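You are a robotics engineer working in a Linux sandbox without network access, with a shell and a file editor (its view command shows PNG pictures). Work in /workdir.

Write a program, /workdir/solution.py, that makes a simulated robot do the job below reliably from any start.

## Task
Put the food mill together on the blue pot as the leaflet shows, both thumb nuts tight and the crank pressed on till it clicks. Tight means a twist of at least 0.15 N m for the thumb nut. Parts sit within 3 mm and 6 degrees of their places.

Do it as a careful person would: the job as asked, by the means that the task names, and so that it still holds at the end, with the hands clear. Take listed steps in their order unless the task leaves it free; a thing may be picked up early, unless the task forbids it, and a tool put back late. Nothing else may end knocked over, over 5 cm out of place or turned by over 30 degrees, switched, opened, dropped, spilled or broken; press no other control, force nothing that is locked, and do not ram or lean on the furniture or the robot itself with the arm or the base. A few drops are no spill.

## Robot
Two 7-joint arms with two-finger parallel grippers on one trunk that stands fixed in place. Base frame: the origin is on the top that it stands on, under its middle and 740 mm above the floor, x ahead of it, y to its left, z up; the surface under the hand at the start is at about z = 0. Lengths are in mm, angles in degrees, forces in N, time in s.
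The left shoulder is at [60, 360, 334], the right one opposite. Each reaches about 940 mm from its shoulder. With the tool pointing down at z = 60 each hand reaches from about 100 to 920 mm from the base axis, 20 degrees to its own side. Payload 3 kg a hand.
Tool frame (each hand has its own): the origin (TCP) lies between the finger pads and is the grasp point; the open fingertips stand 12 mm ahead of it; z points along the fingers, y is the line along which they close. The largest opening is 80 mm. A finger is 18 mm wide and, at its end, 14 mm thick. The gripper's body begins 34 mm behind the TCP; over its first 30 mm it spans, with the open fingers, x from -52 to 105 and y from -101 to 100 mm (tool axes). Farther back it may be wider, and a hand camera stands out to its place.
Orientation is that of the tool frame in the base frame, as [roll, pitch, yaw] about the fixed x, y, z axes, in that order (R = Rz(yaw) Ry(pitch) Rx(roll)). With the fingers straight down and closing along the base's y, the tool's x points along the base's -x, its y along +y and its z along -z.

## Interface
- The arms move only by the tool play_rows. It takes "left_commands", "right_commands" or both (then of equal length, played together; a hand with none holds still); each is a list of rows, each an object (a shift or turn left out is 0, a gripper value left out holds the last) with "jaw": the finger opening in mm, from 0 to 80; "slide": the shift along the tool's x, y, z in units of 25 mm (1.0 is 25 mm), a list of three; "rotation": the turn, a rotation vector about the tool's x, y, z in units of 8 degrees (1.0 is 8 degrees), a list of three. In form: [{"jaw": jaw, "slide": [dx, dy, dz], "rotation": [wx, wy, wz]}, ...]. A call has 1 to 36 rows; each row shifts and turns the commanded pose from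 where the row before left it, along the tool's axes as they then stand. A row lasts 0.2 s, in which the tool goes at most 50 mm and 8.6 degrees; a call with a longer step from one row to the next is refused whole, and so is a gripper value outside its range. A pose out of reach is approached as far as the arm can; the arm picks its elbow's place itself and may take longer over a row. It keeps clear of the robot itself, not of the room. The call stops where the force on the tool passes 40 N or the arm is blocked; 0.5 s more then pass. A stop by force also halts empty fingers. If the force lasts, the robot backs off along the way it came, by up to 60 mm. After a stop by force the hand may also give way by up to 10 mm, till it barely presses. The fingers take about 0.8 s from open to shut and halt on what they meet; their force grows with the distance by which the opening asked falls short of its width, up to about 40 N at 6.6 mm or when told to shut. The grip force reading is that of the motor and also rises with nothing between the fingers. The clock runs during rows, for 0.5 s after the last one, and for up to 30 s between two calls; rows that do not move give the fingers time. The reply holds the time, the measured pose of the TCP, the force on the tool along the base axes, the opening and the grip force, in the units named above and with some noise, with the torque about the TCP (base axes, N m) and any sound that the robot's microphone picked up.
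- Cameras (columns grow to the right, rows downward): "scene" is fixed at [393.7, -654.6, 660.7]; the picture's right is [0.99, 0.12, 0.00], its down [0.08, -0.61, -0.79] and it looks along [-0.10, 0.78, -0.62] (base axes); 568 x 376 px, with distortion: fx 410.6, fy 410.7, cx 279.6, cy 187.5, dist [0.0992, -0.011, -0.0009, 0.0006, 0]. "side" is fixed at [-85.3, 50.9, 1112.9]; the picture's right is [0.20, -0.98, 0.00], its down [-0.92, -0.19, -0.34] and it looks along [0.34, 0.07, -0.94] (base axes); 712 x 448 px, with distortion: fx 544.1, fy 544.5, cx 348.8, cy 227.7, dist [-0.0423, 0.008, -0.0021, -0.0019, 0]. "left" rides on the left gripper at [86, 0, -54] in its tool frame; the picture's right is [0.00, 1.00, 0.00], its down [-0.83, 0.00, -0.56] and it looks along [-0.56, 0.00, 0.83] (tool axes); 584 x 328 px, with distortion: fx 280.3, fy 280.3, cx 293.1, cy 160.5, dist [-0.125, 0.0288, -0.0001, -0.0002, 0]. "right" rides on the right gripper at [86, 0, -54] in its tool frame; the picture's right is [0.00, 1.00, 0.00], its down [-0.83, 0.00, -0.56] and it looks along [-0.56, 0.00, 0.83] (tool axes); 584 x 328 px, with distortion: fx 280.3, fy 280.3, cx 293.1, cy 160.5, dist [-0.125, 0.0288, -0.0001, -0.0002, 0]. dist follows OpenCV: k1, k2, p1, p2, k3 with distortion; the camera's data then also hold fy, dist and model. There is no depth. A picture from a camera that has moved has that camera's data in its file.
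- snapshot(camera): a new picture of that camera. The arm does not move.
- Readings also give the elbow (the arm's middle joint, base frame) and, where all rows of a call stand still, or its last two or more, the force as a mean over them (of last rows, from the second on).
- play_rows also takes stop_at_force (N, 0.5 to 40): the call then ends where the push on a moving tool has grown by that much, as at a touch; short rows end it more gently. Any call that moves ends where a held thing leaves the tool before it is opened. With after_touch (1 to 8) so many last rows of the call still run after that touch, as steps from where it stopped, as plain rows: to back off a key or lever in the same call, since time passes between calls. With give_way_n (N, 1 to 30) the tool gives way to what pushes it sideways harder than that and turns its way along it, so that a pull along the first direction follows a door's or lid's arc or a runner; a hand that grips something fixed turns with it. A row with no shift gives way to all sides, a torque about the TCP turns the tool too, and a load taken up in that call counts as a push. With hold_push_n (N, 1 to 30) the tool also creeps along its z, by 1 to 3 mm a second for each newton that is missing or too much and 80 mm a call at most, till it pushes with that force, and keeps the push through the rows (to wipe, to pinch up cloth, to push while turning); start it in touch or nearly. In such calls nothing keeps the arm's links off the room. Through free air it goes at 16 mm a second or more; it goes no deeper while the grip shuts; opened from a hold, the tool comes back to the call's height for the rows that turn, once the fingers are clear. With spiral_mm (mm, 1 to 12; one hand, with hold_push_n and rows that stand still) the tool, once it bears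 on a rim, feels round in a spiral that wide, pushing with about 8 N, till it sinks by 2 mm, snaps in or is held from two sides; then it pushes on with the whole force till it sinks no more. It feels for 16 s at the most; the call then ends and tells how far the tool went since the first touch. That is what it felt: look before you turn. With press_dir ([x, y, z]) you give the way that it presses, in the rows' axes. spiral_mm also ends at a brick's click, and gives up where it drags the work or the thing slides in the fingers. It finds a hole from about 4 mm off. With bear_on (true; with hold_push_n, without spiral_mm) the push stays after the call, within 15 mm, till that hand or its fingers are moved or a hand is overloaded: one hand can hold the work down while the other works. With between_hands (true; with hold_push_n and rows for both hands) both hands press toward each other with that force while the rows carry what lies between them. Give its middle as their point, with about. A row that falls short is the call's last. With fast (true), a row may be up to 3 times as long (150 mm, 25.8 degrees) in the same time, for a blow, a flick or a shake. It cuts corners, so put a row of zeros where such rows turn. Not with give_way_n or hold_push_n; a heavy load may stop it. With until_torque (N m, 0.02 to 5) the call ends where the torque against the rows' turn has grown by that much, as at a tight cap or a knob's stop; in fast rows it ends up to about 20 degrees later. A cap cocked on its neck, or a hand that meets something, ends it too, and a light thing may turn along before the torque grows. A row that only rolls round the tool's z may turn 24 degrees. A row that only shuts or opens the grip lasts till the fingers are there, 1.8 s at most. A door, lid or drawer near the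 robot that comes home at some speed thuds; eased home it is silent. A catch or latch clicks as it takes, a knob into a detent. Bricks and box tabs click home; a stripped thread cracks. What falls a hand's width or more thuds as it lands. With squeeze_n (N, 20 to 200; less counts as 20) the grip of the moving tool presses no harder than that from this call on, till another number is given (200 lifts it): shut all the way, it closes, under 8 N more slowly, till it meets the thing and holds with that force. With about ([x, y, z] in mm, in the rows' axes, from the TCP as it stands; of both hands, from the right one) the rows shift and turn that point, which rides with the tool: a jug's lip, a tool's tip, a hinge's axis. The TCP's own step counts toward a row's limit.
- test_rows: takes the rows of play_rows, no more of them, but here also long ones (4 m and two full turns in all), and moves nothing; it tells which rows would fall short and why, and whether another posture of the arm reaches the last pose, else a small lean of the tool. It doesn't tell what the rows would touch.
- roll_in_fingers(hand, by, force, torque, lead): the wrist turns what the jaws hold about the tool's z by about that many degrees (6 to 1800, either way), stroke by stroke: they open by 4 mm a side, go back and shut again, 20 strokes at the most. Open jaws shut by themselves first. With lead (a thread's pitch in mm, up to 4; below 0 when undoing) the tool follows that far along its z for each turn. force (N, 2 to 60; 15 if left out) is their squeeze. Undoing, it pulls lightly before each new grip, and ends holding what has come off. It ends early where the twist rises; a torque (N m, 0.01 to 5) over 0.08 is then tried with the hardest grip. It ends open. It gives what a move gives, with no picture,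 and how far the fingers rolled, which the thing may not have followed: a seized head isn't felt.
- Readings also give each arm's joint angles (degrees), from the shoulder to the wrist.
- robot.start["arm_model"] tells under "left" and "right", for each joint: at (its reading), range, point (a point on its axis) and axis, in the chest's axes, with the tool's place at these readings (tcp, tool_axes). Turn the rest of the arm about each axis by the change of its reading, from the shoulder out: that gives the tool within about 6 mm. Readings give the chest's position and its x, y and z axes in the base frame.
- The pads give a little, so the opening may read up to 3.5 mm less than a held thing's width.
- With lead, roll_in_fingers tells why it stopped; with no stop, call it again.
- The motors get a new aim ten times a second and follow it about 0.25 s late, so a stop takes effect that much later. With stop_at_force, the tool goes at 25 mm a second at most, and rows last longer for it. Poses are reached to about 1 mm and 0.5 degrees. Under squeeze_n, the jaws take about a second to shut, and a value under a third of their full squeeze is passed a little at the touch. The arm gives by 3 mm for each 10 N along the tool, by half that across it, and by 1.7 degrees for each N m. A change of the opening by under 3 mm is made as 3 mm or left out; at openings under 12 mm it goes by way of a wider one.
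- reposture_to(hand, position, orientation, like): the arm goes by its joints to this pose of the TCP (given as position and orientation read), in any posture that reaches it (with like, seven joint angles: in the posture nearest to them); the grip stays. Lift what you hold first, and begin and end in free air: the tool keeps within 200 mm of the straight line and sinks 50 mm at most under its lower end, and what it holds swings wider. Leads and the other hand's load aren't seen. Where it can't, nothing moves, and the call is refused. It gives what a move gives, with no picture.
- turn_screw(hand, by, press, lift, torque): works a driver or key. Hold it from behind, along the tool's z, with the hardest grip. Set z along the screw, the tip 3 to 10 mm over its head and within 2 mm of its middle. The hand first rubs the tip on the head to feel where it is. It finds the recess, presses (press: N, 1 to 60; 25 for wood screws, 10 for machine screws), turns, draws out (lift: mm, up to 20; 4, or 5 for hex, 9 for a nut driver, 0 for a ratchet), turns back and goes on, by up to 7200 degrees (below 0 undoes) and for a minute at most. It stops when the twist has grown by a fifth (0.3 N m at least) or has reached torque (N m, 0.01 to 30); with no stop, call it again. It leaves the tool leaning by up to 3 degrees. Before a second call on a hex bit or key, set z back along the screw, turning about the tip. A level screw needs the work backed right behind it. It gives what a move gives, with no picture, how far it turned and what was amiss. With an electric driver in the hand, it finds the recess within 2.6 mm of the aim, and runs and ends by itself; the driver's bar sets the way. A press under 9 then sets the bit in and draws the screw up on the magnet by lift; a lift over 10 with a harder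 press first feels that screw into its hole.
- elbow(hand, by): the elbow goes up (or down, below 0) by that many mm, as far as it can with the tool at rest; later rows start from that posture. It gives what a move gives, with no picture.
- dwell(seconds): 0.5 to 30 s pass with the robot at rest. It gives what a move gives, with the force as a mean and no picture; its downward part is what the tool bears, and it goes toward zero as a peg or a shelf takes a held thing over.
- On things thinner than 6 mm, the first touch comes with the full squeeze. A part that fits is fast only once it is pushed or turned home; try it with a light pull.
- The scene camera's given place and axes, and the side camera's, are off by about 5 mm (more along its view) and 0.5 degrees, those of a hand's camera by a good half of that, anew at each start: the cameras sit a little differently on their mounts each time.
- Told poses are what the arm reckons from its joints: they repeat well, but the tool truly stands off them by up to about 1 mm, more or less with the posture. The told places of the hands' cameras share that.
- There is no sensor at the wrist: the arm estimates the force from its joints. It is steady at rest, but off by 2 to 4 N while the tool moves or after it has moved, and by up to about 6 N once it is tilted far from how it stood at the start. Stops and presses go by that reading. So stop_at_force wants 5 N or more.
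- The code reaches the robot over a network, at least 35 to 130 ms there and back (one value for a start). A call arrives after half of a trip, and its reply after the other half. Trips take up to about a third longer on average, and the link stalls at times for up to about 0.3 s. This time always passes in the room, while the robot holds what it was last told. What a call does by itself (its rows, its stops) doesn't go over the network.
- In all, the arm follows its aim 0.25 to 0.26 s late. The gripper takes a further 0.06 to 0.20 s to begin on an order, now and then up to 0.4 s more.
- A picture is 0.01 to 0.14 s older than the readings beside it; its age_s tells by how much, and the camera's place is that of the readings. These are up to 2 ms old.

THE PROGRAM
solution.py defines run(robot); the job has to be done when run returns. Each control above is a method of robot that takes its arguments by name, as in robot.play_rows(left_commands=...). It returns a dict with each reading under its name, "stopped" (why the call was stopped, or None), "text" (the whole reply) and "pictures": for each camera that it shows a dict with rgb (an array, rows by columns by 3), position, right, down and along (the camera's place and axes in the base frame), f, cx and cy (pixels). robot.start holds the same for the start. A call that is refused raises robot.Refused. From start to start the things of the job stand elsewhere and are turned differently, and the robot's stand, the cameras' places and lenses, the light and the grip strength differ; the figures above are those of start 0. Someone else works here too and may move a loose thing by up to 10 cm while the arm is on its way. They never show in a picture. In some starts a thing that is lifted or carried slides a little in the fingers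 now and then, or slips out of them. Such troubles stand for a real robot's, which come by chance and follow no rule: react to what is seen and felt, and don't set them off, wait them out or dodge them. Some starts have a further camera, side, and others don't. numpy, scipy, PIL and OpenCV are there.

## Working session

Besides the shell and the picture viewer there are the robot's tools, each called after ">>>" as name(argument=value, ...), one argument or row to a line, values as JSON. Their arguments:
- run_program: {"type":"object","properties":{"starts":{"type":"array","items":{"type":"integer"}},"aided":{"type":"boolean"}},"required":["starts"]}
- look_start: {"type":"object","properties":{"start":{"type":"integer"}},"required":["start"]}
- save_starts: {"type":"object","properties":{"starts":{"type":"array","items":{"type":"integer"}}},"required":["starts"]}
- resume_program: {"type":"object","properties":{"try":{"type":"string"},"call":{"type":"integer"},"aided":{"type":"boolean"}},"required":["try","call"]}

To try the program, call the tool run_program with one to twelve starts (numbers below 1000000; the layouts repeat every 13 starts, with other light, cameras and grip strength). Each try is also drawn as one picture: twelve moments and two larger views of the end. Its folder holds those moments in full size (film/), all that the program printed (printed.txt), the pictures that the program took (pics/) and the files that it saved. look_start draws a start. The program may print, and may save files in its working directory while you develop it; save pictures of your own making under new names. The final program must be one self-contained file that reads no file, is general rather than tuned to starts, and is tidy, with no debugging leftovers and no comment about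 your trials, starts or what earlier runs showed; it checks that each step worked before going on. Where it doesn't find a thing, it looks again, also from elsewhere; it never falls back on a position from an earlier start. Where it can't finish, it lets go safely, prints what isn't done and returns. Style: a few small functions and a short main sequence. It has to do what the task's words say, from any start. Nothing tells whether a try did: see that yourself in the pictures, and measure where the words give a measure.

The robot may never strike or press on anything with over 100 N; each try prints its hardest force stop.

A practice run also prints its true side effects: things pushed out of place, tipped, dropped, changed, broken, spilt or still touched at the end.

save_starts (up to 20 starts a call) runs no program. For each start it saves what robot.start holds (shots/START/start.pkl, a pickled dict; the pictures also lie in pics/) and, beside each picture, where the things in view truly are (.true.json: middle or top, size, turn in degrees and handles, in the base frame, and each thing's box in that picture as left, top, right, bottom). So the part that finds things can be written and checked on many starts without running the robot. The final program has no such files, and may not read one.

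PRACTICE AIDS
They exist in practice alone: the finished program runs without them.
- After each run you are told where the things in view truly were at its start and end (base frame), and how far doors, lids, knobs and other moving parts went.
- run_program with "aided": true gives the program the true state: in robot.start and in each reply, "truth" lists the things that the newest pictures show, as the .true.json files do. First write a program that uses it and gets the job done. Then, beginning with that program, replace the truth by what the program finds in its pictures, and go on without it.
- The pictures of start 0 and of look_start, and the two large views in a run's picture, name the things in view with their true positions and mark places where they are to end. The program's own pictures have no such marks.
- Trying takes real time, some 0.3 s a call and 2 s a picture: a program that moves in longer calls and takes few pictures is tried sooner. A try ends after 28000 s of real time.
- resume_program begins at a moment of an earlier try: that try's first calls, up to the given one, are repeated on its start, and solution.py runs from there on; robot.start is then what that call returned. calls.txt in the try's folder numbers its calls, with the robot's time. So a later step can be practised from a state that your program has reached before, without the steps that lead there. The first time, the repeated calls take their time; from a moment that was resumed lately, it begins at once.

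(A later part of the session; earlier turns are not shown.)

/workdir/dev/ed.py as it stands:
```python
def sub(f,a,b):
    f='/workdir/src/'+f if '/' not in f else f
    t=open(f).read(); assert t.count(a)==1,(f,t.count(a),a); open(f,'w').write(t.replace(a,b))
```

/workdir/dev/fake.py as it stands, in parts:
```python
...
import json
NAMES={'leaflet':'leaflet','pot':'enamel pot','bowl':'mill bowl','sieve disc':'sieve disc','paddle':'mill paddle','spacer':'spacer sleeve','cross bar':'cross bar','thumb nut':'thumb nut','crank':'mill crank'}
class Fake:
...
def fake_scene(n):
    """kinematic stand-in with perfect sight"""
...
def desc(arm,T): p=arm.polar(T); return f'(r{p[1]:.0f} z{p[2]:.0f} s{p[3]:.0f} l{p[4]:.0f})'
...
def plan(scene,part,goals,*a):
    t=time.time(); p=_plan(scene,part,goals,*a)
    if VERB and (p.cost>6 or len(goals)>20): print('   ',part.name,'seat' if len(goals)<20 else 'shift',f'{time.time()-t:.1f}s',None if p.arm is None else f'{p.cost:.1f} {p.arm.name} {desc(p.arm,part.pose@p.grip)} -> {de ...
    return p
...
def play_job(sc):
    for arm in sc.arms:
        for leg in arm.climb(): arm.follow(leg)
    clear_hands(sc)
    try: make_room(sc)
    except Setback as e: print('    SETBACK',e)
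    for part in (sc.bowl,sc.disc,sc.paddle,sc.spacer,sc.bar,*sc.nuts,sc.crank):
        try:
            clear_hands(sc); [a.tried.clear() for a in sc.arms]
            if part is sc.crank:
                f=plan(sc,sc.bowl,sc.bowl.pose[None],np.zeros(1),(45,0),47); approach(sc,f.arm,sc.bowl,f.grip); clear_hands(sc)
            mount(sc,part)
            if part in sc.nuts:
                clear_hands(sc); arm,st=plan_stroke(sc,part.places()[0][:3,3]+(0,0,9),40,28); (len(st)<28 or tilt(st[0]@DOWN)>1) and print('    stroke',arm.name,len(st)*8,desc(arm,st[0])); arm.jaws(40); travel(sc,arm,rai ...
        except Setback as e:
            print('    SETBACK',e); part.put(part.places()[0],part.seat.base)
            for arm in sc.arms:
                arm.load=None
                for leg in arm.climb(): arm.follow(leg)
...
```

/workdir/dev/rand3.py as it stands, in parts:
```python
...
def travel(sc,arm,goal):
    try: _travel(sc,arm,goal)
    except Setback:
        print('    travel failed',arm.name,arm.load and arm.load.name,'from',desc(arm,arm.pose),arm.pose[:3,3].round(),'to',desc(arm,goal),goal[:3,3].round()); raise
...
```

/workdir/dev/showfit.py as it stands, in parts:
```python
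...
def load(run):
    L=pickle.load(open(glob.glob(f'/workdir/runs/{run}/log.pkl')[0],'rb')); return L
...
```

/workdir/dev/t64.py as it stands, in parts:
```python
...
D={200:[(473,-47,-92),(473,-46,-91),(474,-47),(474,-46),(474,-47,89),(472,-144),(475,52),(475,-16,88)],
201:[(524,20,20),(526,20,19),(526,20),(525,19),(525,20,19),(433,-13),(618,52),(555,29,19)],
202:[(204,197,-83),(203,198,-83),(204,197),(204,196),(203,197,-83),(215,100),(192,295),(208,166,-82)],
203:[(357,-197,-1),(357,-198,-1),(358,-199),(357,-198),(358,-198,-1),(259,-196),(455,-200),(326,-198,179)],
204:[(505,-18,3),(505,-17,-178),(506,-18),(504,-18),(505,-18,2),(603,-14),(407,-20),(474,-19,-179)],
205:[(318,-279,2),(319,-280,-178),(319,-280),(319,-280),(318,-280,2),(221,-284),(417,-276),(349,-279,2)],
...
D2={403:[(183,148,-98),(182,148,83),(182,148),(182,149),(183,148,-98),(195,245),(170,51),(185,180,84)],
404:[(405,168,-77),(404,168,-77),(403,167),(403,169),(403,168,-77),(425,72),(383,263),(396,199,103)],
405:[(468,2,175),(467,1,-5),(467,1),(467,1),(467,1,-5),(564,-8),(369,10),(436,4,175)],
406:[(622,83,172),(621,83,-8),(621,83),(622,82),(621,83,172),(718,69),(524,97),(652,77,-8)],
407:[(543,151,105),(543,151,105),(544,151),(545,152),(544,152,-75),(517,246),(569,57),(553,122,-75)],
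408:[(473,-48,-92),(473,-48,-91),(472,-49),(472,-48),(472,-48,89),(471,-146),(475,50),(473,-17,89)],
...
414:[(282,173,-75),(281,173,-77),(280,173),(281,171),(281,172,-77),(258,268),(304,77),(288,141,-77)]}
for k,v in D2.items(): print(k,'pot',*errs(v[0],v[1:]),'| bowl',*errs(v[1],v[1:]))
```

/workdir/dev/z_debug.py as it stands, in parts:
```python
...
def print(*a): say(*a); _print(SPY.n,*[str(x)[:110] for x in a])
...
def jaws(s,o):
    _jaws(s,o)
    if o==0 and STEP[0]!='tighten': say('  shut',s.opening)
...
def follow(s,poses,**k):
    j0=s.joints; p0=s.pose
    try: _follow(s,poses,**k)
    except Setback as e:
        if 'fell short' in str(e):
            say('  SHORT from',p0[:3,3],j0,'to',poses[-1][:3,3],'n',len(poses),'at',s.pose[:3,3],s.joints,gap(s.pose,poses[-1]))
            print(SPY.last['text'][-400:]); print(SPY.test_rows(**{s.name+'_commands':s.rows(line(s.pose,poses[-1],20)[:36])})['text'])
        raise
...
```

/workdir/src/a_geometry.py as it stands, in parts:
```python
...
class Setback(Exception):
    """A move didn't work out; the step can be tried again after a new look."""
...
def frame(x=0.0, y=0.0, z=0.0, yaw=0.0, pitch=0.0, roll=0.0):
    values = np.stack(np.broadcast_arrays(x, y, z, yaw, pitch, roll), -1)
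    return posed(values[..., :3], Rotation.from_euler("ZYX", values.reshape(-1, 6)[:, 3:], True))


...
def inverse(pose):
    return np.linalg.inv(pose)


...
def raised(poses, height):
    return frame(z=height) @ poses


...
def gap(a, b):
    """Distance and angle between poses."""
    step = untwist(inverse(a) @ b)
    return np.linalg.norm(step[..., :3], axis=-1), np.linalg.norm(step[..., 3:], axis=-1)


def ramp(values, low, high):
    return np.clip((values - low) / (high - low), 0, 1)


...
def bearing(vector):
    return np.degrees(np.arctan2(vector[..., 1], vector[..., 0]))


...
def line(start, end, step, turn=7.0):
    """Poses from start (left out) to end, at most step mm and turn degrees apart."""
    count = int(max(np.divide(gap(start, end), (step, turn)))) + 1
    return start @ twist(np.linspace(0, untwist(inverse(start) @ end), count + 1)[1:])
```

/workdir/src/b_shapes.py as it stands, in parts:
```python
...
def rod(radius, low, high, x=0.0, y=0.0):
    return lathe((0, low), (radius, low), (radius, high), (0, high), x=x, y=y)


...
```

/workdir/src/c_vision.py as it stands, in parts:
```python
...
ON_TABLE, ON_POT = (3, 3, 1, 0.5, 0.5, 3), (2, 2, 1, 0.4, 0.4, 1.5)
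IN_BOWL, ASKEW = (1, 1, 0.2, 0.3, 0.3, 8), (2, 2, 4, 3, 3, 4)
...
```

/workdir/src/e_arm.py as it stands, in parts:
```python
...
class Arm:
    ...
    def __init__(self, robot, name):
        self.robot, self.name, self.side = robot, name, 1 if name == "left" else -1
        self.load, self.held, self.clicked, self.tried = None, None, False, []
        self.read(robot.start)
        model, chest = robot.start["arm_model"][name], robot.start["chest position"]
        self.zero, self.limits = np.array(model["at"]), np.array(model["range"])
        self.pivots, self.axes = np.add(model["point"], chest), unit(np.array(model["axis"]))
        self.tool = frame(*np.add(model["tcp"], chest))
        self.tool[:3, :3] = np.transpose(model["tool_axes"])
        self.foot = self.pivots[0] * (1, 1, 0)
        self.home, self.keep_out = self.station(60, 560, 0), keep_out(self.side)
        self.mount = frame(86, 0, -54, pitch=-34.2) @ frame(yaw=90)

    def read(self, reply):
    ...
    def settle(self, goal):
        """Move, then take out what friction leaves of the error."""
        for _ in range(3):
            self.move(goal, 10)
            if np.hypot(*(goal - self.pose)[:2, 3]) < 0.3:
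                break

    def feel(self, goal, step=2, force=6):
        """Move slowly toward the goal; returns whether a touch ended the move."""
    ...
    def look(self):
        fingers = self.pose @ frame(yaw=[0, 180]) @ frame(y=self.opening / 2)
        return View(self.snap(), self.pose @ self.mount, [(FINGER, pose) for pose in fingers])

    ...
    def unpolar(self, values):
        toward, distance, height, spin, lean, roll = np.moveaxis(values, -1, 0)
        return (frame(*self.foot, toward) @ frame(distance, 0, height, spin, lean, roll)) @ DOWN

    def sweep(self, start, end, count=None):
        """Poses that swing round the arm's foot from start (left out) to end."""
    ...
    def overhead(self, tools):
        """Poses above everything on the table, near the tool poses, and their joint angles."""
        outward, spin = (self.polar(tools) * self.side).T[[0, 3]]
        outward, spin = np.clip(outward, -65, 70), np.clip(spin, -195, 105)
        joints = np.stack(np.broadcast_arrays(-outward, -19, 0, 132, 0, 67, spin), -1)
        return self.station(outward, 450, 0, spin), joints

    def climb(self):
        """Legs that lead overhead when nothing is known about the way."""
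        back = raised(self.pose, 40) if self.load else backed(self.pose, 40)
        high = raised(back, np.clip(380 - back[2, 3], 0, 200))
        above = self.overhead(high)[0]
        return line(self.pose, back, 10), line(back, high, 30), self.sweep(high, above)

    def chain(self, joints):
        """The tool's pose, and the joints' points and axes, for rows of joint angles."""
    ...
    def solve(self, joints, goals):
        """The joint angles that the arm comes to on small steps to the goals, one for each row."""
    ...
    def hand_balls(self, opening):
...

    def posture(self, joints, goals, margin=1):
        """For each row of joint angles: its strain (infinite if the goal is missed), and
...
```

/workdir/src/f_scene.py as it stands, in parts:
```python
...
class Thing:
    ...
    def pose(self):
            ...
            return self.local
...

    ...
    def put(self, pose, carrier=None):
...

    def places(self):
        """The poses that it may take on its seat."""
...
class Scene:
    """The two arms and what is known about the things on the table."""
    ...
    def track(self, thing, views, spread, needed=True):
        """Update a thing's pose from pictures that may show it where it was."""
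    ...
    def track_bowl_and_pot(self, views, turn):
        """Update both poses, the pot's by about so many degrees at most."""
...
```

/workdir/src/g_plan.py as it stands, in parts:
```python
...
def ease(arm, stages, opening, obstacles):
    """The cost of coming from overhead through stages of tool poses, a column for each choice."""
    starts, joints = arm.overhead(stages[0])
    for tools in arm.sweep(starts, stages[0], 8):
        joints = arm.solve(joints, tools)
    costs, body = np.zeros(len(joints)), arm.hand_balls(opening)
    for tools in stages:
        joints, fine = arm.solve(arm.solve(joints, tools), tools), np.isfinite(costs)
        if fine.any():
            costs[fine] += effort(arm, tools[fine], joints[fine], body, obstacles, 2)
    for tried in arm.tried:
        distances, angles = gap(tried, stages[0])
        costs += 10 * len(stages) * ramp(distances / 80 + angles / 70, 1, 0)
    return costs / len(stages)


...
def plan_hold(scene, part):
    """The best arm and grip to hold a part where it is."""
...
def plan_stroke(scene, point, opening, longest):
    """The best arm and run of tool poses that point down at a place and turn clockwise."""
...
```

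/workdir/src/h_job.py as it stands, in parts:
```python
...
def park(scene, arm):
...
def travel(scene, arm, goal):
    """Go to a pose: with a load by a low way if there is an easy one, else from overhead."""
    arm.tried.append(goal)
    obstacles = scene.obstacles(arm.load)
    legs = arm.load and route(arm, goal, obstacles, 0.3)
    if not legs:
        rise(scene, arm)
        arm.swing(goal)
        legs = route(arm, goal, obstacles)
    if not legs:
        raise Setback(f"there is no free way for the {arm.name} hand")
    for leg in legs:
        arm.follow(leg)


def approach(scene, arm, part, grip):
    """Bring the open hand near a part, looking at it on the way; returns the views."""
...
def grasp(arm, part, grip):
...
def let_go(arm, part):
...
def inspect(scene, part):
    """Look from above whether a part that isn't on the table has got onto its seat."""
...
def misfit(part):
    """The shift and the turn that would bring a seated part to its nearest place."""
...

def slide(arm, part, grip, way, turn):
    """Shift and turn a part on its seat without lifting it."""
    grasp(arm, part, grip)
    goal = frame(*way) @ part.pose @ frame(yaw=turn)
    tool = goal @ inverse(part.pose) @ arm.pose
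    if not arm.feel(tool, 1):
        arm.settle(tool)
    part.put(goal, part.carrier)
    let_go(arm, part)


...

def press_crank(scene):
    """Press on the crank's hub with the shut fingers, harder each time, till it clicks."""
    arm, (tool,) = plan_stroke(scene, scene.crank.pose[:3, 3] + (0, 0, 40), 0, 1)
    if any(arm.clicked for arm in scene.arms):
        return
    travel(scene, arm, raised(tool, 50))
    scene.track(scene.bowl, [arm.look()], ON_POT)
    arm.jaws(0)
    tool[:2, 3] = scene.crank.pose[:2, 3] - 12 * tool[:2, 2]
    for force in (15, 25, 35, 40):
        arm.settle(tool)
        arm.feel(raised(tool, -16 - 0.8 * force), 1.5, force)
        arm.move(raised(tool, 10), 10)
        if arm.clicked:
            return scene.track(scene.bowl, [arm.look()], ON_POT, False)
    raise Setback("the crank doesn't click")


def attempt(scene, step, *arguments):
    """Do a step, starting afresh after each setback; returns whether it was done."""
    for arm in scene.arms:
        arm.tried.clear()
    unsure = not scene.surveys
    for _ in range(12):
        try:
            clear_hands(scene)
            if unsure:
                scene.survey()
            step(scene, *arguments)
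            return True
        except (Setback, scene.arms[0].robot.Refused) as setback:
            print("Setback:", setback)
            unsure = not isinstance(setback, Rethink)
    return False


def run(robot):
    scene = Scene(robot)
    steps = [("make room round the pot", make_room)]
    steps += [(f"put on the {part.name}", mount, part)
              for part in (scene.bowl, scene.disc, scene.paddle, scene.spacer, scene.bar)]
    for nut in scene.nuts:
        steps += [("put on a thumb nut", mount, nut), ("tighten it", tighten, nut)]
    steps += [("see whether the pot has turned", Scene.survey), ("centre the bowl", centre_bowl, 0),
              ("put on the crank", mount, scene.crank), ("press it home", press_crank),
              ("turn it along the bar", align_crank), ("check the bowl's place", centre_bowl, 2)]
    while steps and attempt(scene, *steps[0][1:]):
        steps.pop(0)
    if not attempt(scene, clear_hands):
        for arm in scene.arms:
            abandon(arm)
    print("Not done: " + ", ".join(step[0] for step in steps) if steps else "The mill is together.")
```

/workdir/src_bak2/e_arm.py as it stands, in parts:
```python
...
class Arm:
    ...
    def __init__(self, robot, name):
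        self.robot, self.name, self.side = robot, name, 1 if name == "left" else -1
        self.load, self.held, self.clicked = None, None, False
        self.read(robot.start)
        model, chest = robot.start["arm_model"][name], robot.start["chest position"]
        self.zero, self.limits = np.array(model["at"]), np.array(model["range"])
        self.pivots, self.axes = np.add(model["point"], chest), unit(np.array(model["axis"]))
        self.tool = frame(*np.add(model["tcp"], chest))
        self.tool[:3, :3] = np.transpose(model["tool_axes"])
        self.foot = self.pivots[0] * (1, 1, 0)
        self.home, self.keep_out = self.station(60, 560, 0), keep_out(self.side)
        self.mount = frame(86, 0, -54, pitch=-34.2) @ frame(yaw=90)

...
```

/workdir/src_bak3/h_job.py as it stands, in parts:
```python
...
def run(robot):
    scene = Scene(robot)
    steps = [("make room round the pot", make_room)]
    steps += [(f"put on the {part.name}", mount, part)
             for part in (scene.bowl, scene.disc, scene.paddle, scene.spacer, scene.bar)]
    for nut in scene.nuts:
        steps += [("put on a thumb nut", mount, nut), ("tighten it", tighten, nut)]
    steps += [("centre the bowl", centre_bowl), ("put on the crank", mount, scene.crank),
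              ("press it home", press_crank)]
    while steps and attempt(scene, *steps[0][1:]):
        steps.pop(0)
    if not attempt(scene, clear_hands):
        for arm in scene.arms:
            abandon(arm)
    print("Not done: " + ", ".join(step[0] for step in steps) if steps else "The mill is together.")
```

```bash
cd /workdir && cat > dev/t69.py <<'EOF'
import glob,pickle,sys,numpy as np
u=lambda a:np.array([np.cos(np.radians(a)),np.sin(np.radians(a))]); w=lambda a:(a+90)%180-90
rows=[]
for f in sorted(glob.glob('runs/0[45]*/log.pkl')):
    try: L=pickle.load(open(f,'rb'))
    except Exception: continue
    T={}
    for p in L['pics'][-1:]:
        for t in p['truth']: T[t['name']]=t
    if not all(k in T for k in('mill crank','mill bowl','cross bar','sieve disc','spacer sleeve')) or T['mill crank']['centre'][2]!=179: continue
    C,B=T['mill crank'],T['mill bowl']; k=u(C['yaw']); R=np.array([k,[-k[1],k[0]]]); b=np.array(B['centre'][:2])
    rel=lambda t:R@(np.array(t['centre'][:2])-b)
    rows.append([*(rel(C)-(30.4,0)),*rel(T['cross bar']),*rel(T['sieve disc']),*rel(T['spacer sleeve'])])
rows=np.array(rows); np.set_printoptions(precision=2,suppress=True,linewidth=200)
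print(len(rows),'hub along, across | bar | disc | spacer'); print(rows.mean(0)); print(rows.std(0)); print(np.sort(np.hypot(*rows[:,:2].T))[-12:]); print(np.corrcoef(rows.T)[:2])
exec(open('dev/t64.py').read().split("def u(")[0]); src=open('dev/t64.py').read(); exec(src[src.index('D2={'):src.index('for k,v in D2')])
r=[]
for v in [*D.values(),*D2.values()]:
    k=u(v[7][2]); R=np.array([k,[-k[1],k[0]]]); rel=lambda t:R@(np.array(t[:2])-v[1][:2]); r.append([*(rel(v[7])-(30.4,0)),*rel(v[4]),*rel(v[2]),*rel(v[3])])
print(np.nanmean(r,0)); print(np.nanstd(r,0))
EOF
time python dev/t69.py
```

```text
66 hub along, across | bar | disc | spacer
[ 1.16  0.06  0.05 -0.05  0.02 -0.05  0.81  0.04]
[0.92 0.7  0.69 0.66 0.67 0.78 0.71 0.76]
[2.17 2.23 2.32 2.36 2.58 2.64 2.65 2.65 2.78 2.78 2.78 2.85]
[[ 1.   -0.12  0.83 -0.03  0.26  0.08  0.61 -0.1 ]
 [-0.12  1.   -0.1   0.47 -0.18  0.65 -0.17  0.65]]
[ 0.87  0.29 -0.1   0.05 -0.02  0.23  0.7   0.21]
[0.82 0.89 0.65 0.75 0.74 0.63 0.85 0.76]
real	0m10.028s
user	0m1.005s
sys	0m2.478s
```

```bash
cd /workdir && cat dev/mkres.py dev/showfit.py dev/lib.py dev/build.py | cut -c1-240; cat v/r4a.txt v/r4b.txt | grep -v "^layout" | sort | uniq -c; cat /tmp/bash_jobs.1000/c7e7d5141869/rc
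```

```text
import sys,pickle,zlib,base64
d=open(f'/workdir/runs/{sys.argv[1]}/scene_{sys.argv[2]}.pkl','rb').read()
open('/workdir/dev/res.py','w').write(f"import zlib,base64\nRESUME=pickle.loads(zlib.decompress(base64.b64decode({base64.b64encode(zlib.compress(d))!r})))\n")
exec(open('/workdir/dev/lib.py').read())
def load(run):
    L=pickle.load(open(glob.glob(f'/workdir/runs/{run}/log.pkl')[0],'rb')); return L
def view_of(L,k):
    e=L['pics'][k]; pic=dict(e['pic'])
    if pic['rgb'].ndim<3: pic['rgb']=cv2.imdecode(pic['rgb'],1)
    return View(pic,e['pose'],[(globals()[a],b) for a,b in e['front']])
def bodies_of(f): return [(globals()[a],b) for a,b in f["others"] if a!="FULL"]
if __name__=='__main__':
    L=load(sys.argv[1]); ims=[]; ns=list(map(int,sys.argv[2:])); cols=1 if len(ns)==1 else 2 if len(ns)<5 else 3
    for n in ns:
        f=L['fits'][n]; v=view_of(L,f['views'][-1])
        im=draw(v,[(globals()[f['shape']],f['pose'])],bodies_of(f),size=(1400//cols,900//cols),pad=40); cv2.putText(im,f"{n} {f['shape']} {f['score']:.2f}",(5,18),0,.6,(0,255,255),2); ims.append(im)
    sheet(ims,cols)
import glob,pickle,time,sys
for _f in sorted(glob.glob('/workdir/src/[a-y]_*.py')): exec(compile(open(_f).read(),_f,'exec'))
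np.set_printoptions(precision=2,suppress=True,linewidth=200)
MOUNT0=frame(86,0,-54)@frame(pitch=-34.2)@frame(yaw=90)
def survey_data(s): return pickle.load(open(glob.glob(f'/workdir/runs/022_start{s}/s1.pkl')[0],'rb'))
def draw(view,bodies,others=(),scale=2,crop=True,edges=False,pad=25,size=None):
    pts=[]
    for sh,po in bodies:
        m,p,w=view.outline(sh,po,[b for b in list(bodies)+list(others) if b[1] is not po]); px,al=view.trace(po,m,p)
        ok=view.edges.query(edge_keys(px,al))[0]<1.5 if len(px) else np.zeros(0,bool); pts.append((px,al,ok))
    P=np.vstack([p[0] for p in pts]); l,t,r,b=0,0,*CANVAS
    if crop and len(P): l,t=np.maximum(P.min(0)-pad,0).astype(int); r,b=np.minimum(P.max(0)+pad,CANVAS).astype(int)
    if size: scale=min(size[0]/(r-l),size[1]/(b-t))
    im=cv2.resize(view.rgb.clip(0,255).astype(np.uint8)[t:b,l:r,::-1],None,fx=scale,fy=scale,interpolation=cv2.INTER_CUBIC)
    f=lambda u:tuple(np.int32(((u-(l,t)+.5)*scale-.5)*16))
    if edges:
        for e in view.edges.data: cv2.circle(im,f(e[:2]),8,(255,255,0),-1,cv2.LINE_AA,4)
    for px,al,ok in pts:
        for u,a,k in zip(px,al,ok): cv2.line(im,f(u-a*.25),f(u+a*.25),(0,255,0) if k else (255,0,255),1,cv2.LINE_AA,4)
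    return im
def sheet(ims,cols,out='/workdir/v/m.png'):
    h=max(i.shape[0] for i in ims); w=max(i.shape[1] for i in ims); M=np.zeros((h*((len(ims)+cols-1)//cols),w*cols,3),np.uint8)
    for k,i in enumerate(ims): M[k//cols*h:k//cols*h+i.shape[0],k%cols*w:k%cols*w+i.shape[1]]=i
    cv2.imwrite(out,M)
import glob,sys
parts=sorted(glob.glob('/workdir/src/[a-y]_*.py'))
text=''.join(open(f).read() for f in parts)
for extra in sys.argv[1:]: text+='\n\n'+open(extra).read()
open('/workdir/solution.py','w').write(text); print(len(text.splitlines()),'lines')
      1     FAILED mount ['crank']
     12     travel failed left None from (r450 z380 s-8 l0) [425.  97. 380.] to (r451 z96 s-8 l-31) [426.  96.  96.]
     12 Setback: there is no free way for the left handcat: /tmp/bash_jobs.1000/c7e7d5141869/rc: No such file or directory
```

```bash
cd /workdir && cat > dev/t70.py <<'EOF'
import glob,pickle,sys,numpy as np
u=lambda a:np.array([np.cos(np.radians(a)),np.sin(np.radians(a))]); w=lambda a:(a+90)%180-90
rows=[]
for f in sorted(glob.glob('runs/0[45]*/log.pkl')):
    try: L=pickle.load(open(f,'rb'))
    except Exception: continue
    T={t['name']:t for t in L['pics'][-1]['truth']}
    if not all(k in T for k in('mill crank','mill bowl','cross bar','sieve disc','spacer sleeve')) or T['mill crank']['centre'][2]!=179: continue
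    F=L['fits']; ks=[i for i,x in enumerate(F) if x['shape']=='BAR' and x['pivot'] is None and x['spread'][2]==0.2 and x['pose'][2,3]>100]
    if not ks: continue
    i=ks[-1]; bar=F[i]['pose']; bowl=F[i-1]['pose']
    if 'BOWL' not in F[i-1]['shape']: continue
    C,B=T['mill crank'],T['mill bowl']; k=u(C['yaw']); R=np.array([k,[-k[1],k[0]]]); b=np.array(B['centre'][:2])
    rel=lambda t:R@(np.array(t['centre'][:2])-b)
    est=R@(bar[:2,3]-(bowl@[0,0,75,1])[:2])
    T0={t['name']:t for t in L['pics'][F[i]['views'][0]]['truth']}
    tb=R@np.subtract(T0['cross bar']['centre'],T0['mill bowl']['centre'])[:2]
    kc=[i for i,x in enumerate(F) if x['shape']=='CRANK' and x['pivot'] is None and x['spread'][2]==0.2 and x['pose'][2,3]>100]
    j=kc[-1]; jb=max(n for n in range(j) if 'BOWL' in F[n]['shape']); ec=R@(F[j]['pose'][:2,3]-(F[jb]['pose']@[0,0,100,1])[:2])
    rows.append([*(rel(C)-(30.4,0)),*rel(T['cross bar']),*est,*tb,*ec])
rows=np.array(rows); np.set_printoptions(precision=2,suppress=True,linewidth=200)
print(len(rows),'hub along, across | bar end | bar est | bar true at placing | crank est'); print(rows.mean(0)); print(rows.std(0)); print(np.corrcoef(rows.T)[:4])
EOF
python dev/t70.py
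```

```text
66 hub along, across | bar end | bar est | bar true at placing | crank est
[ 1.16  0.06  0.05 -0.05  0.04 -0.02  8.94  3.38  1.19  0.12]
[ 0.92  0.7   0.69  0.66  1.    0.24 71.83 28.49  0.82  0.75]
[[ 1.   -0.12  0.83 -0.03  0.41 -0.01  0.06  0.06  0.86 -0.  ]
 [-0.12  1.   -0.1   0.47 -0.07  0.31  0.17  0.17 -0.07  0.53]
 [ 0.83 -0.1   1.   -0.1   0.43 -0.01 -0.01 -0.01  0.77  0.07]
 [-0.03  0.47 -0.1   1.    0.01  0.42  0.01  0.02  0.    0.08]]
```

```bash
cd /workdir && export OMP_NUM_THREADS=1 OPENBLAS_NUM_THREADS=1; cat > dev/t71.py <<'EOF'
exec(open('/workdir/dev/fake.py').read().split("if __name__=='__main__':\n    for n in map")[0])
sc=fake_scene(4); arm=sc.arms[0]
goal=arm.unpolar(np.array([-35.82,451.07,95.75,-7.98,-30.98,-2.33]))
start,j0=arm.overhead(goal)
print(arm.limits.T)
for name,legs in [('direct',[arm.sweep(start,goal)]),('8',[arm.sweep(start,goal,8)]),('up110',[arm.sweep(start,raised(goal,110)),line(raised(goal,110),goal,30)])]:
    j=j0[None].astype(float); print(name)
    for T in np.concatenate(legs):
        j=arm.solve(j,T[None]); print('  ',desc(arm,T),j[0].round(),gap(arm.chain(j)[0],T[None])[0].round(1),arm.posture(j,T[None])[0])
EOF
python dev/t71.py 2>&1 | tail -40
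```

```text
[[-164.  -99. -164.    6. -164.  -33. -209.]
 [ 164.   99.  164.  174.  164.  179.  119.]]
direct
   (r450 z348 s-8 l-3) [ 36. -19.  -0. 138.   1.  58.  -9.] [0.] [0.]
   (r450 z317 s-8 l-7) [ 36. -19.  -1. 143.   2.  49.  -9.] [0.] [0.]
   (r450 z285 s-8 l-10) [ 37. -18.  -1. 148.   3.  39. -11.] [0.] [0.02]
   (r450 z254 s-8 l-14) [ 37. -15.  -2. 153.   5.  29. -13.] [0.] [0.08]
   (r451 z222 s-8 l-17) [ 39. -12.  -3. 156.   9.  19. -16.] [0.] [0.16]
   (r451 z191 s-8 l-21) [ 45.  -6.  -7. 158.  20.   8. -25.] [0.2] [0.23]
   (r451 z159 s-8 l-24) [ 60.   1. -12. 154.  64.   1. -64.] [15.8] [inf]
   (r451 z127 s-8 l-28) [  56.    9.   -9.  144.  114.    2. -112.] [10.9] [inf]
   (r451 z96 s-8 l-31) [  59.   14.  -16.  141.  135.    9. -134.] [0.7] [1.]
8
   (r450 z344 s-8 l-4) [ 36. -19.  -0. 138.   1.  57.  -9.] [0.] [0.]
   (r450 z309 s-8 l-8) [ 36. -19.  -1. 145.   2.  47. -10.] [0.] [0.]
   (r450 z273 s-8 l-12) [ 37. -17.  -1. 150.   4.  36. -11.] [0.] [0.04]
   (r451 z238 s-8 l-15) [ 38. -14.  -3. 155.   7.  24. -14.] [0.] [0.12]
   (r451 z202 s-8 l-19) [ 42.  -9.  -5. 158.  14.  12. -21.] [0.1] [0.21]
   (r451 z167 s-8 l-23) [ 59.  -1. -14. 157.  49.   2. -49.] [6.7] [inf]
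   (r451 z131 s-8 l-27) [ 55.   8.  -5. 144.  99.   0. -99.] [37.8] [inf]
   (r451 z96 s-8 l-31) [  59.   14.  -17.  141.  137.    8. -136.] [4.7] [inf]
up110
   (r450 z345 s-8 l-6) [ 36. -21.  -1. 140.   1.  54.  -9.] [0.] [0.]
   (r450 z310 s-8 l-12) [ 37. -21.  -1. 148.   3.  41. -11.] [0.] [0.02]
   (r451 z275 s-8 l-19) [ 38. -19.  -3. 154.   7.  27. -14.] [0.1] [0.12]
   (r451 z241 s-8 l-25) [ 44. -15.  -8. 160.  15.  11. -22.] [0.3] [0.27]
   (r451 z206 s-8 l-31) [ 81. -10. -40. 162.  35.  -5. -40.] [9.5] [inf]
   (r451 z178 s-8 l-31) [120. -12. -80. 162.  34. -12. -42.] [5.2] [inf]
   (r451 z151 s-8 l-31) [ 142.  -16. -103.  161.   28.  -18.  -39.] [0.2] [0.67]
   (r451 z123 s-8 l-31) [ 155.  -22. -117.  160.   27.  -24.  -41.] [0.4] [1.28]
   (r451 z96 s-8 l-31) [ 162.  -29. -124.  159.   27.  -29.  -44.] [0.1] [1.89]
```

```bash
cd /workdir && cp -r src src_bak10 && cat dev/ed.py && sed -n '/^def gap/,/^def /p;/^def ramp/,/^def /p' src/a_geometry.py && python - <<'EOF'
exec(open('dev/ed.py').read())
import inspect; print(inspect.signature(sub))
EOF
```

```text
def sub(f,a,b):
    f='/workdir/src/'+f if '/' not in f else f
    t=open(f).read(); assert t.count(a)==1,(f,t.count(a),a); open(f,'w').write(t.replace(a,b))
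def gap(a, b):
    """Distance and angle between poses."""
    step = untwist(inverse(a) @ b)
    return np.linalg.norm(step[..., :3], axis=-1), np.linalg.norm(step[..., 3:], axis=-1)


def ramp(values, low, high):
def ramp(values, low, high):
    return np.clip((values - low) / (high - low), 0, 1)


def wrap(angle):
(f, a, b)
```

```bash
cd /workdir && python - <<'EOF'
exec(open('dev/ed.py').read())
sub('e_arm.py','''        self.load, self.held, self.clicked, self.tried = None, None, False, []
''','''        self.load, self.held, self.clicked = None, None, False
        self.tried, self.barred = [], []
''')
sub('g_plan.py','''    starts, joints = arm.overhead(stages[0])
    for tools in arm.sweep(starts, stages[0], 8):
        joints = arm.solve(joints, tools)
    costs, body = np.zeros(len(joints)), arm.hand_balls(opening)
''','''    starts, joints = arm.overhead(stages[0])
    costs, body = np.zeros(len(joints)), arm.hand_balls(opening)
    for tools in arm.sweep(starts, stages[0], 8):
        before, joints = joints, arm.solve(joints, tools)
        costs += 10 * len(stages) * ramp(abs(joints - before).max(1), 25, 45)
    for barred in arm.barred:
        costs[np.less(gap(barred, stages[0]), [[25], [20]]).all(0)] = np.inf
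''')
sub('h_job.py','''    if not legs:
        raise Setback(f"there is no free way''','''    if not legs:
        arm.barred.append(goal)
        raise Setback(f"there is no free way''')
sub('h_job.py','''        arm.tried.clear()
''','''        arm.tried, arm.barred = [], []
''')
t=open('src/h_job.py').read()
a=t.index('def slide('); b=t.index('def press_crank(')
t=t[:a]+'''def off_centre(scene):
    """The bowl's misfit, shared evenly with that of the crank, which leans in its bearing."""
    way, turn = misfit(scene.bowl)
    if scene.crank.seated:
        way = (way + (scene.bowl.places()[0] - scene.crank.pose)[:2, 3]) / 2
    return way, turn


def slide(arm, part, way, turn):
    """Shift and turn a gripped part on its seat without lifting it."""
    goal = frame(*way) @ part.pose @ frame(yaw=turn)
    tool = goal @ inverse(part.pose) @ arm.pose
    if not arm.feel(tool, 1):
        arm.settle(tool)
    part.put(goal, part.carrier)


def centre_bowl(scene):
    """Slide the bowl back to its place on the pot, watching it, as it lags in the fingers."""
    bowl = scene.bowl
    arm, grip = plan_hold(scene, bowl)
    for enough in (1.3, 1.4, 1.7, 2, 2.5, 3.5):
        scene.track_bowl_and_pot(approach(scene, arm, bowl, grip), 0.2)
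        way, turn = off_centre(scene)
        if np.hypot(*way) + BOWL_STUD * abs(np.radians(turn)) < enough:
            return
        grasp(arm, bowl, grip)
        for _ in range(4):
            scene.track(bowl, [arm.look()], ON_POT)
            slide(arm, bowl, *off_centre(scene))
        let_go(arm, bowl)
    raise Setback("the bowl can't be centred on the pot")


def align_crank(scene):
    """Turn the crank till it lies along the bar, as it may have turned in the fingers."""
    crank = scene.crank
    for _ in range(6):
        if abs(misfit(crank)[1]) < 3.5:
            return
        arm, grip = plan_hold(scene, crank)
        approach(scene, arm, crank, grip)
        grasp(arm, crank, grip)
        slide(arm, crank, (0, 0), np.clip(misfit(crank)[1], -30, 30))
        let_go(arm, crank)
        scene.track(crank, [arm.look()], IN_BOWL)
        park(scene, arm)
    raise Setback("the crank won't stay in line with the bar")


'''+t[b:]
t=t.replace('BOWL_STUD','98')
t=t.replace('("centre the bowl", centre_bowl, 0)','("centre the bowl", centre_bowl)').replace('''("check the bowl's place", centre_bowl, 2)''','''("centre the whole mill", centre_bowl)''')
open('src/h_job.py','w').write(t)
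EOF
export OMP_NUM_THREADS=1 OPENBLAS_NUM_THREADS=1; tail -n 2 v/r4a.txt v/r4b.txt; grep -n "98" src/*.py | head
```

```text
==> v/r4a.txt <==
    stroke 80 (r681 z162 s-33 l-30)
layout 229 8 pot [412. 278.] 3 bowl [374. -56.]

==> v/r4b.txt <==
layout 267 7 pot [ 229. -180.] 18 bowl [ 277. -484.]
layout 268 8 pot [ 409. -127.] -32 bowl [386. 210.]
src/b_shapes.py:115:              *around(2, box(87, 110.3, -11.5, 11.5, 71, 75), rod(2.9, 75, 95, x=98)),
src/b_shapes.py:128:             *around(2, rod(3.9, 8, 8.05, x=98))], symmetry=2)
src/e_arm.py:15:    balls(-20, 20, -103, 103, -48, -34, 7), balls(-22, 22, -104, 104, -98, -38, 22),
src/f_scene.py:80:                      Seat(bowl, None, (x, 0, 89), 12, 6, 0)) for x in (98, -98)]
src/h_job.py:297:        if np.hypot(*way) + 98 * abs(np.radians(turn)) < enough:
```

```bash
cd /workdir && kill -- -$(cat /tmp/bash_jobs.1000/c7e7d5141869/pid); sed -n 108,130p src/b_shapes.py; python - <<'EOF'
exec(open('dev/ed.py').read())
sub('b_shapes.py','rod(2.9, 75, 95, x=98)','rod(2.9, 75, 95, x=STUD)')
sub('b_shapes.py','rod(3.9, 8, 8.05, x=98)','rod(3.9, 8, 8.05, x=STUD)')
sub('f_scene.py','for x in (98, -98)]','for x in (STUD, -STUD)]')
sub('h_job.py','+ 98 * abs','+ STUD * abs')
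EOF
sed -n 95,108p src/b_shapes.py
```

```text
POT = Shape([lathe((0, 0), (77, 0), (80.6, 1.6), (82.2, 5.5), *BEAD, (78.8, 5.7), (0, 5.7)),
             *around(2, tube((-21.6, 109.8, 69), (21.6, 109.8, 69), 3.8),
                     *(tube((26 * s, 77, 66), (21.6 * s, 109.8, 69), 3.8) for s in (1, -1)))],
            "blue", symmetry=2)
BOWL = Shape([*around(2, box(-9.5, 9.5, 95, 132.5, 58, 69)),
              lathe((43, 0), (53, 0), (53, 4), (86, 73), (88.4, 73), (88.4, 75), (84.1, 75),
                    (48.8, 3), (43, 3)),
              *around(2, box(87, 110.3, -11.5, 11.5, 71, 75), rod(2.9, 75, 95, x=98)),
              *around(4, apply(frame(yaw=45), box(68, 94.2, -7.1, 7.1, 30, 34)))],
             "red", painted=2, symmetry=2)
DISC = Shape([lathe((3.1, 0), (48.4, 0), (48.4, 3), (8.6, 3), (8.6, 19), (4.5, 19), (3.1, 17))],
             "grey")
PADDLE = Shape([lathe((0, 5), (2.5, 5), (2.5, 16), (7, 16), (7, 50.5), (3.75, 50.5),
                      (3.75, 92.5), (2.5, 92.5), (2.5, 104.5), (0, 104.5)),
                *around(3, slab([(10.8, -1.8, 2), (45.6, -6.4, 2), (41.3, 22.4, 20),
                                 (11.2, 4.2, 20)], (0, 1.7, -2)))],
               "grey", 4, symmetry=3, rests=((0, 0), (12, -110)))
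SPACER = Shape([lathe((4.15, 0), (8.75, 0), (8.75, 16.5), (5.2, 16.5), (4.15, 15))], "grey",
               rests=((0, 0), (90, 0)))
BAR = Shape([box(-112, 112, -12, 12, 0, 8), rod(4.8, 8, 8.05),
             *around(2, rod(3.9, 8, 8.05, x=98))], symmetry=2)
BAR.rests.append(frame(z=14))
BARRED_BOWL = Shape([*BOWL.solids, *(solid + (0, 0, 75) for solid in BAR.solids)])
        self.sides = self.normals[edge // 4], self.normals[twin[edge] // 4]
        self.sharp = (self.sides[0] * self.sides[1]).sum(1) < 0.75


def finger(gap):
    """The pad, tip and shank of the finger that stands `gap` mm from the hand's middle."""
    shank = [(9.7, 21.7, -30), (9.7, 30.8, -30), (9.7, 14.8, -5.52), (9.7, 8, -5.52)]
    solids = (box(-8.6, 8.6, 0, 9.34, -5.5, 9.7), box(-8.6, 8.6, 9.36, 14.4, -5.5, 9.7),
              slab(shank, (-19.4, 0, 0)))
    return [solid + (0, gap, 0) for solid in solids]


BEAD = [(80.9 + 2.3 * np.cos(a), 87.7 + 2.3 * np.sin(a)) for a in np.radians(range(-54, 235, 36))]
POT = Shape([lathe((0, 0), (77, 0), (80.6, 1.6), (82.2, 5.5), *BEAD, (78.8, 5.7), (0, 5.7)),
```

```bash
cd /workdir && export OMP_NUM_THREADS=1 OPENBLAS_NUM_THREADS=1; python - <<'EOF'
exec(open('dev/ed.py').read())
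sub('b_shapes.py','BEAD = [(80.9','STUD = 98  # from the middle of the bowl\nBEAD = [(80.9')
EOF
grep -n STUD src/*.py; sed -i 's/\[a.tried.clear() for a in sc.arms\]/[(a.tried.clear(),a.barred.clear()) for a in sc.arms]/' dev/fake.py
cat > dev/t72.py <<'EOF'
# whole job on the 13 known layouts with the kinematic stand-in, printing every plan
import os,sys
if sys.argv[1]=='old':
    import glob as _g; _gl=_g.glob; _g.glob=lambda p:_gl(p.replace('/workdir/src/','/workdir/src_bak10/'))
exec(open('/workdir/dev/fake.py').read().split("if __name__=='__main__':\n    for n in map")[0])
VERB=False; Scene.survey=lambda s:None
_plan2=plan
def plan(scene,part,goals,*a):
    p=_plan2(scene,part,goals,*a)
    print('   ',part.name,'seat' if len(goals)<20 else 'shift',None if p.arm is None else f'{p.cost:.1f} {p.arm.name} {desc(p.arm,part.pose@p.grip)} -> {desc(p.arm,goals[p.goal]@p.grip)}'); return p
def tighten(sc,nut):
    arm,st=plan_stroke(sc,np.r_[nut.places()[0][:2,3],nut.height+10],36,28); print('    stroke',arm.name,len(st)*8,desc(arm,st[0]))
    arm.jaws(36); travel(sc,arm,raised(st[len(st)//2],50))
def hold(sc,part):
    arm,grip=plan_hold(sc,part); approach(sc,arm,part,grip)
def press_crank(sc):
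    arm,(tool,)=plan_stroke(sc,sc.crank.pose[:3,3]+(0,0,40),0,1); travel(sc,arm,raised(tool,50))
def align(sc): sc.crank.put(min(frame(*sc.crank.pose[:3,3],bearing(sc.bowl.pose[:3,0])+np.array([0,180])),key=lambda p:gap(p,sc.crank.pose)[1]),sc.bowl)
for n in map(int,sys.argv[2:]):
    sc=fake_scene(n); print('layout',n,flush=True)
    for arm in sc.arms:
        for leg in arm.climb(): arm.follow(leg)
    steps=[(make_room,)]+[(mount,p) for p in (sc.bowl,sc.disc,sc.paddle,sc.spacer,sc.bar)]
    for nut in sc.nuts: steps+=[(mount,nut),(tighten,nut)]
    steps+=[(hold,sc.bowl),(mount,sc.crank),(press_crank,),(hold,sc.bowl),(clear_hands,)]
    for s in steps:
        if not attempt(sc,*s): print('    FAILED',s[0].__name__); break
print('done')
EOF
(python dev/t72.py old $(seq 0 12) > v/p_old.txt 2>&1 &  python dev/t72.py new $(seq 0 12) > v/p_new.txt 2>&1; wait) 
```

```text
src/b_shapes.py:107:STUD = 98  # from the middle of the bowl
src/b_shapes.py:116:              *around(2, box(87, 110.3, -11.5, 11.5, 71, 75), rod(2.9, 75, 95, x=STUD)),
src/b_shapes.py:129:             *around(2, rod(3.9, 8, 8.05, x=STUD))], symmetry=2)
src/f_scene.py:80:                      Seat(bowl, None, (x, 0, 89), 12, 6, 0)) for x in (STUD, -STUD)]
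src/h_job.py:297:        if np.hypot(*way) + STUD * abs(np.radians(turn)) < enough:
Still running in the background as job /tmp/bash_jobs.1000/2596dcbbb212 (pid 16375).
```

```bash
cd /workdir; grep -c layout v/p_old.txt v/p_new.txt; n=$(( $(wc -l < v/p_new.txt) < $(wc -l < v/p_old.txt) ? $(wc -l < v/p_new.txt) : $(wc -l < v/p_old.txt) )); diff <(head -n $n v/p_old.txt) <(head -n $n v/p_new.txt); grep "bowl seat\|layout" v/p_new.txt
```

```text
v/p_old.txt:6
v/p_new.txt:6
layout 0
    bowl seat 1.1 left (r361 z65 s-142 l0) -> (r323 z125 s-77 l-0)
    bowl seat 0.5 right (r578 z125 s47 l0) -> (r578 z125 s47 l0)
    bowl seat 0.8 right (r488 z125 s-21 l0) -> (r488 z125 s-21 l0)
layout 1
    bowl seat 0.4 left (r364 z65 s-71 l0) -> (r474 z125 s-101 l0)
    bowl seat 0.5 left (r475 z125 s-84 l0) -> (r475 z125 s-84 l0)
    bowl seat 0.8 left (r475 z125 s-84 l0) -> (r475 z125 s-84 l0)
layout 2
    bowl seat 0.6 left (r810 z65 s-43 l0) -> (r551 z125 s10 l0)
    bowl seat 0.5 left (r620 z125 s74 l0) -> (r620 z125 s74 l0)
    bowl seat 0.8 left (r620 z125 s74 l0) -> (r620 z125 s74 l0)
layout 3
    bowl seat 0.7 left (r829 z65 s-106 l0) -> (r583 z125 s-30 l0)
    bowl seat 0.5 left (r655 z125 s-23 l0) -> (r655 z125 s-23 l0)
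    bowl seat 0.8 left (r655 z125 s-23 l0) -> (r655 z125 s-23 l0)
layout 4
    bowl seat 0.8 left (r776 z65 s66 l0) -> (r555 z125 s-25 l0)
    bowl seat 0.5 left (r607 z125 s-87 l0) -> (r607 z125 s-87 l0)
    bowl seat 0.8 left (r555 z125 s-25 l0) -> (r555 z125 s-25 l0)
layout 5
```

```bash
cd /workdir && python dev/build.py dev/z_debug.py && python -c "import ast;ast.parse(open('solution.py').read())"
```

```text
1660 lines
```

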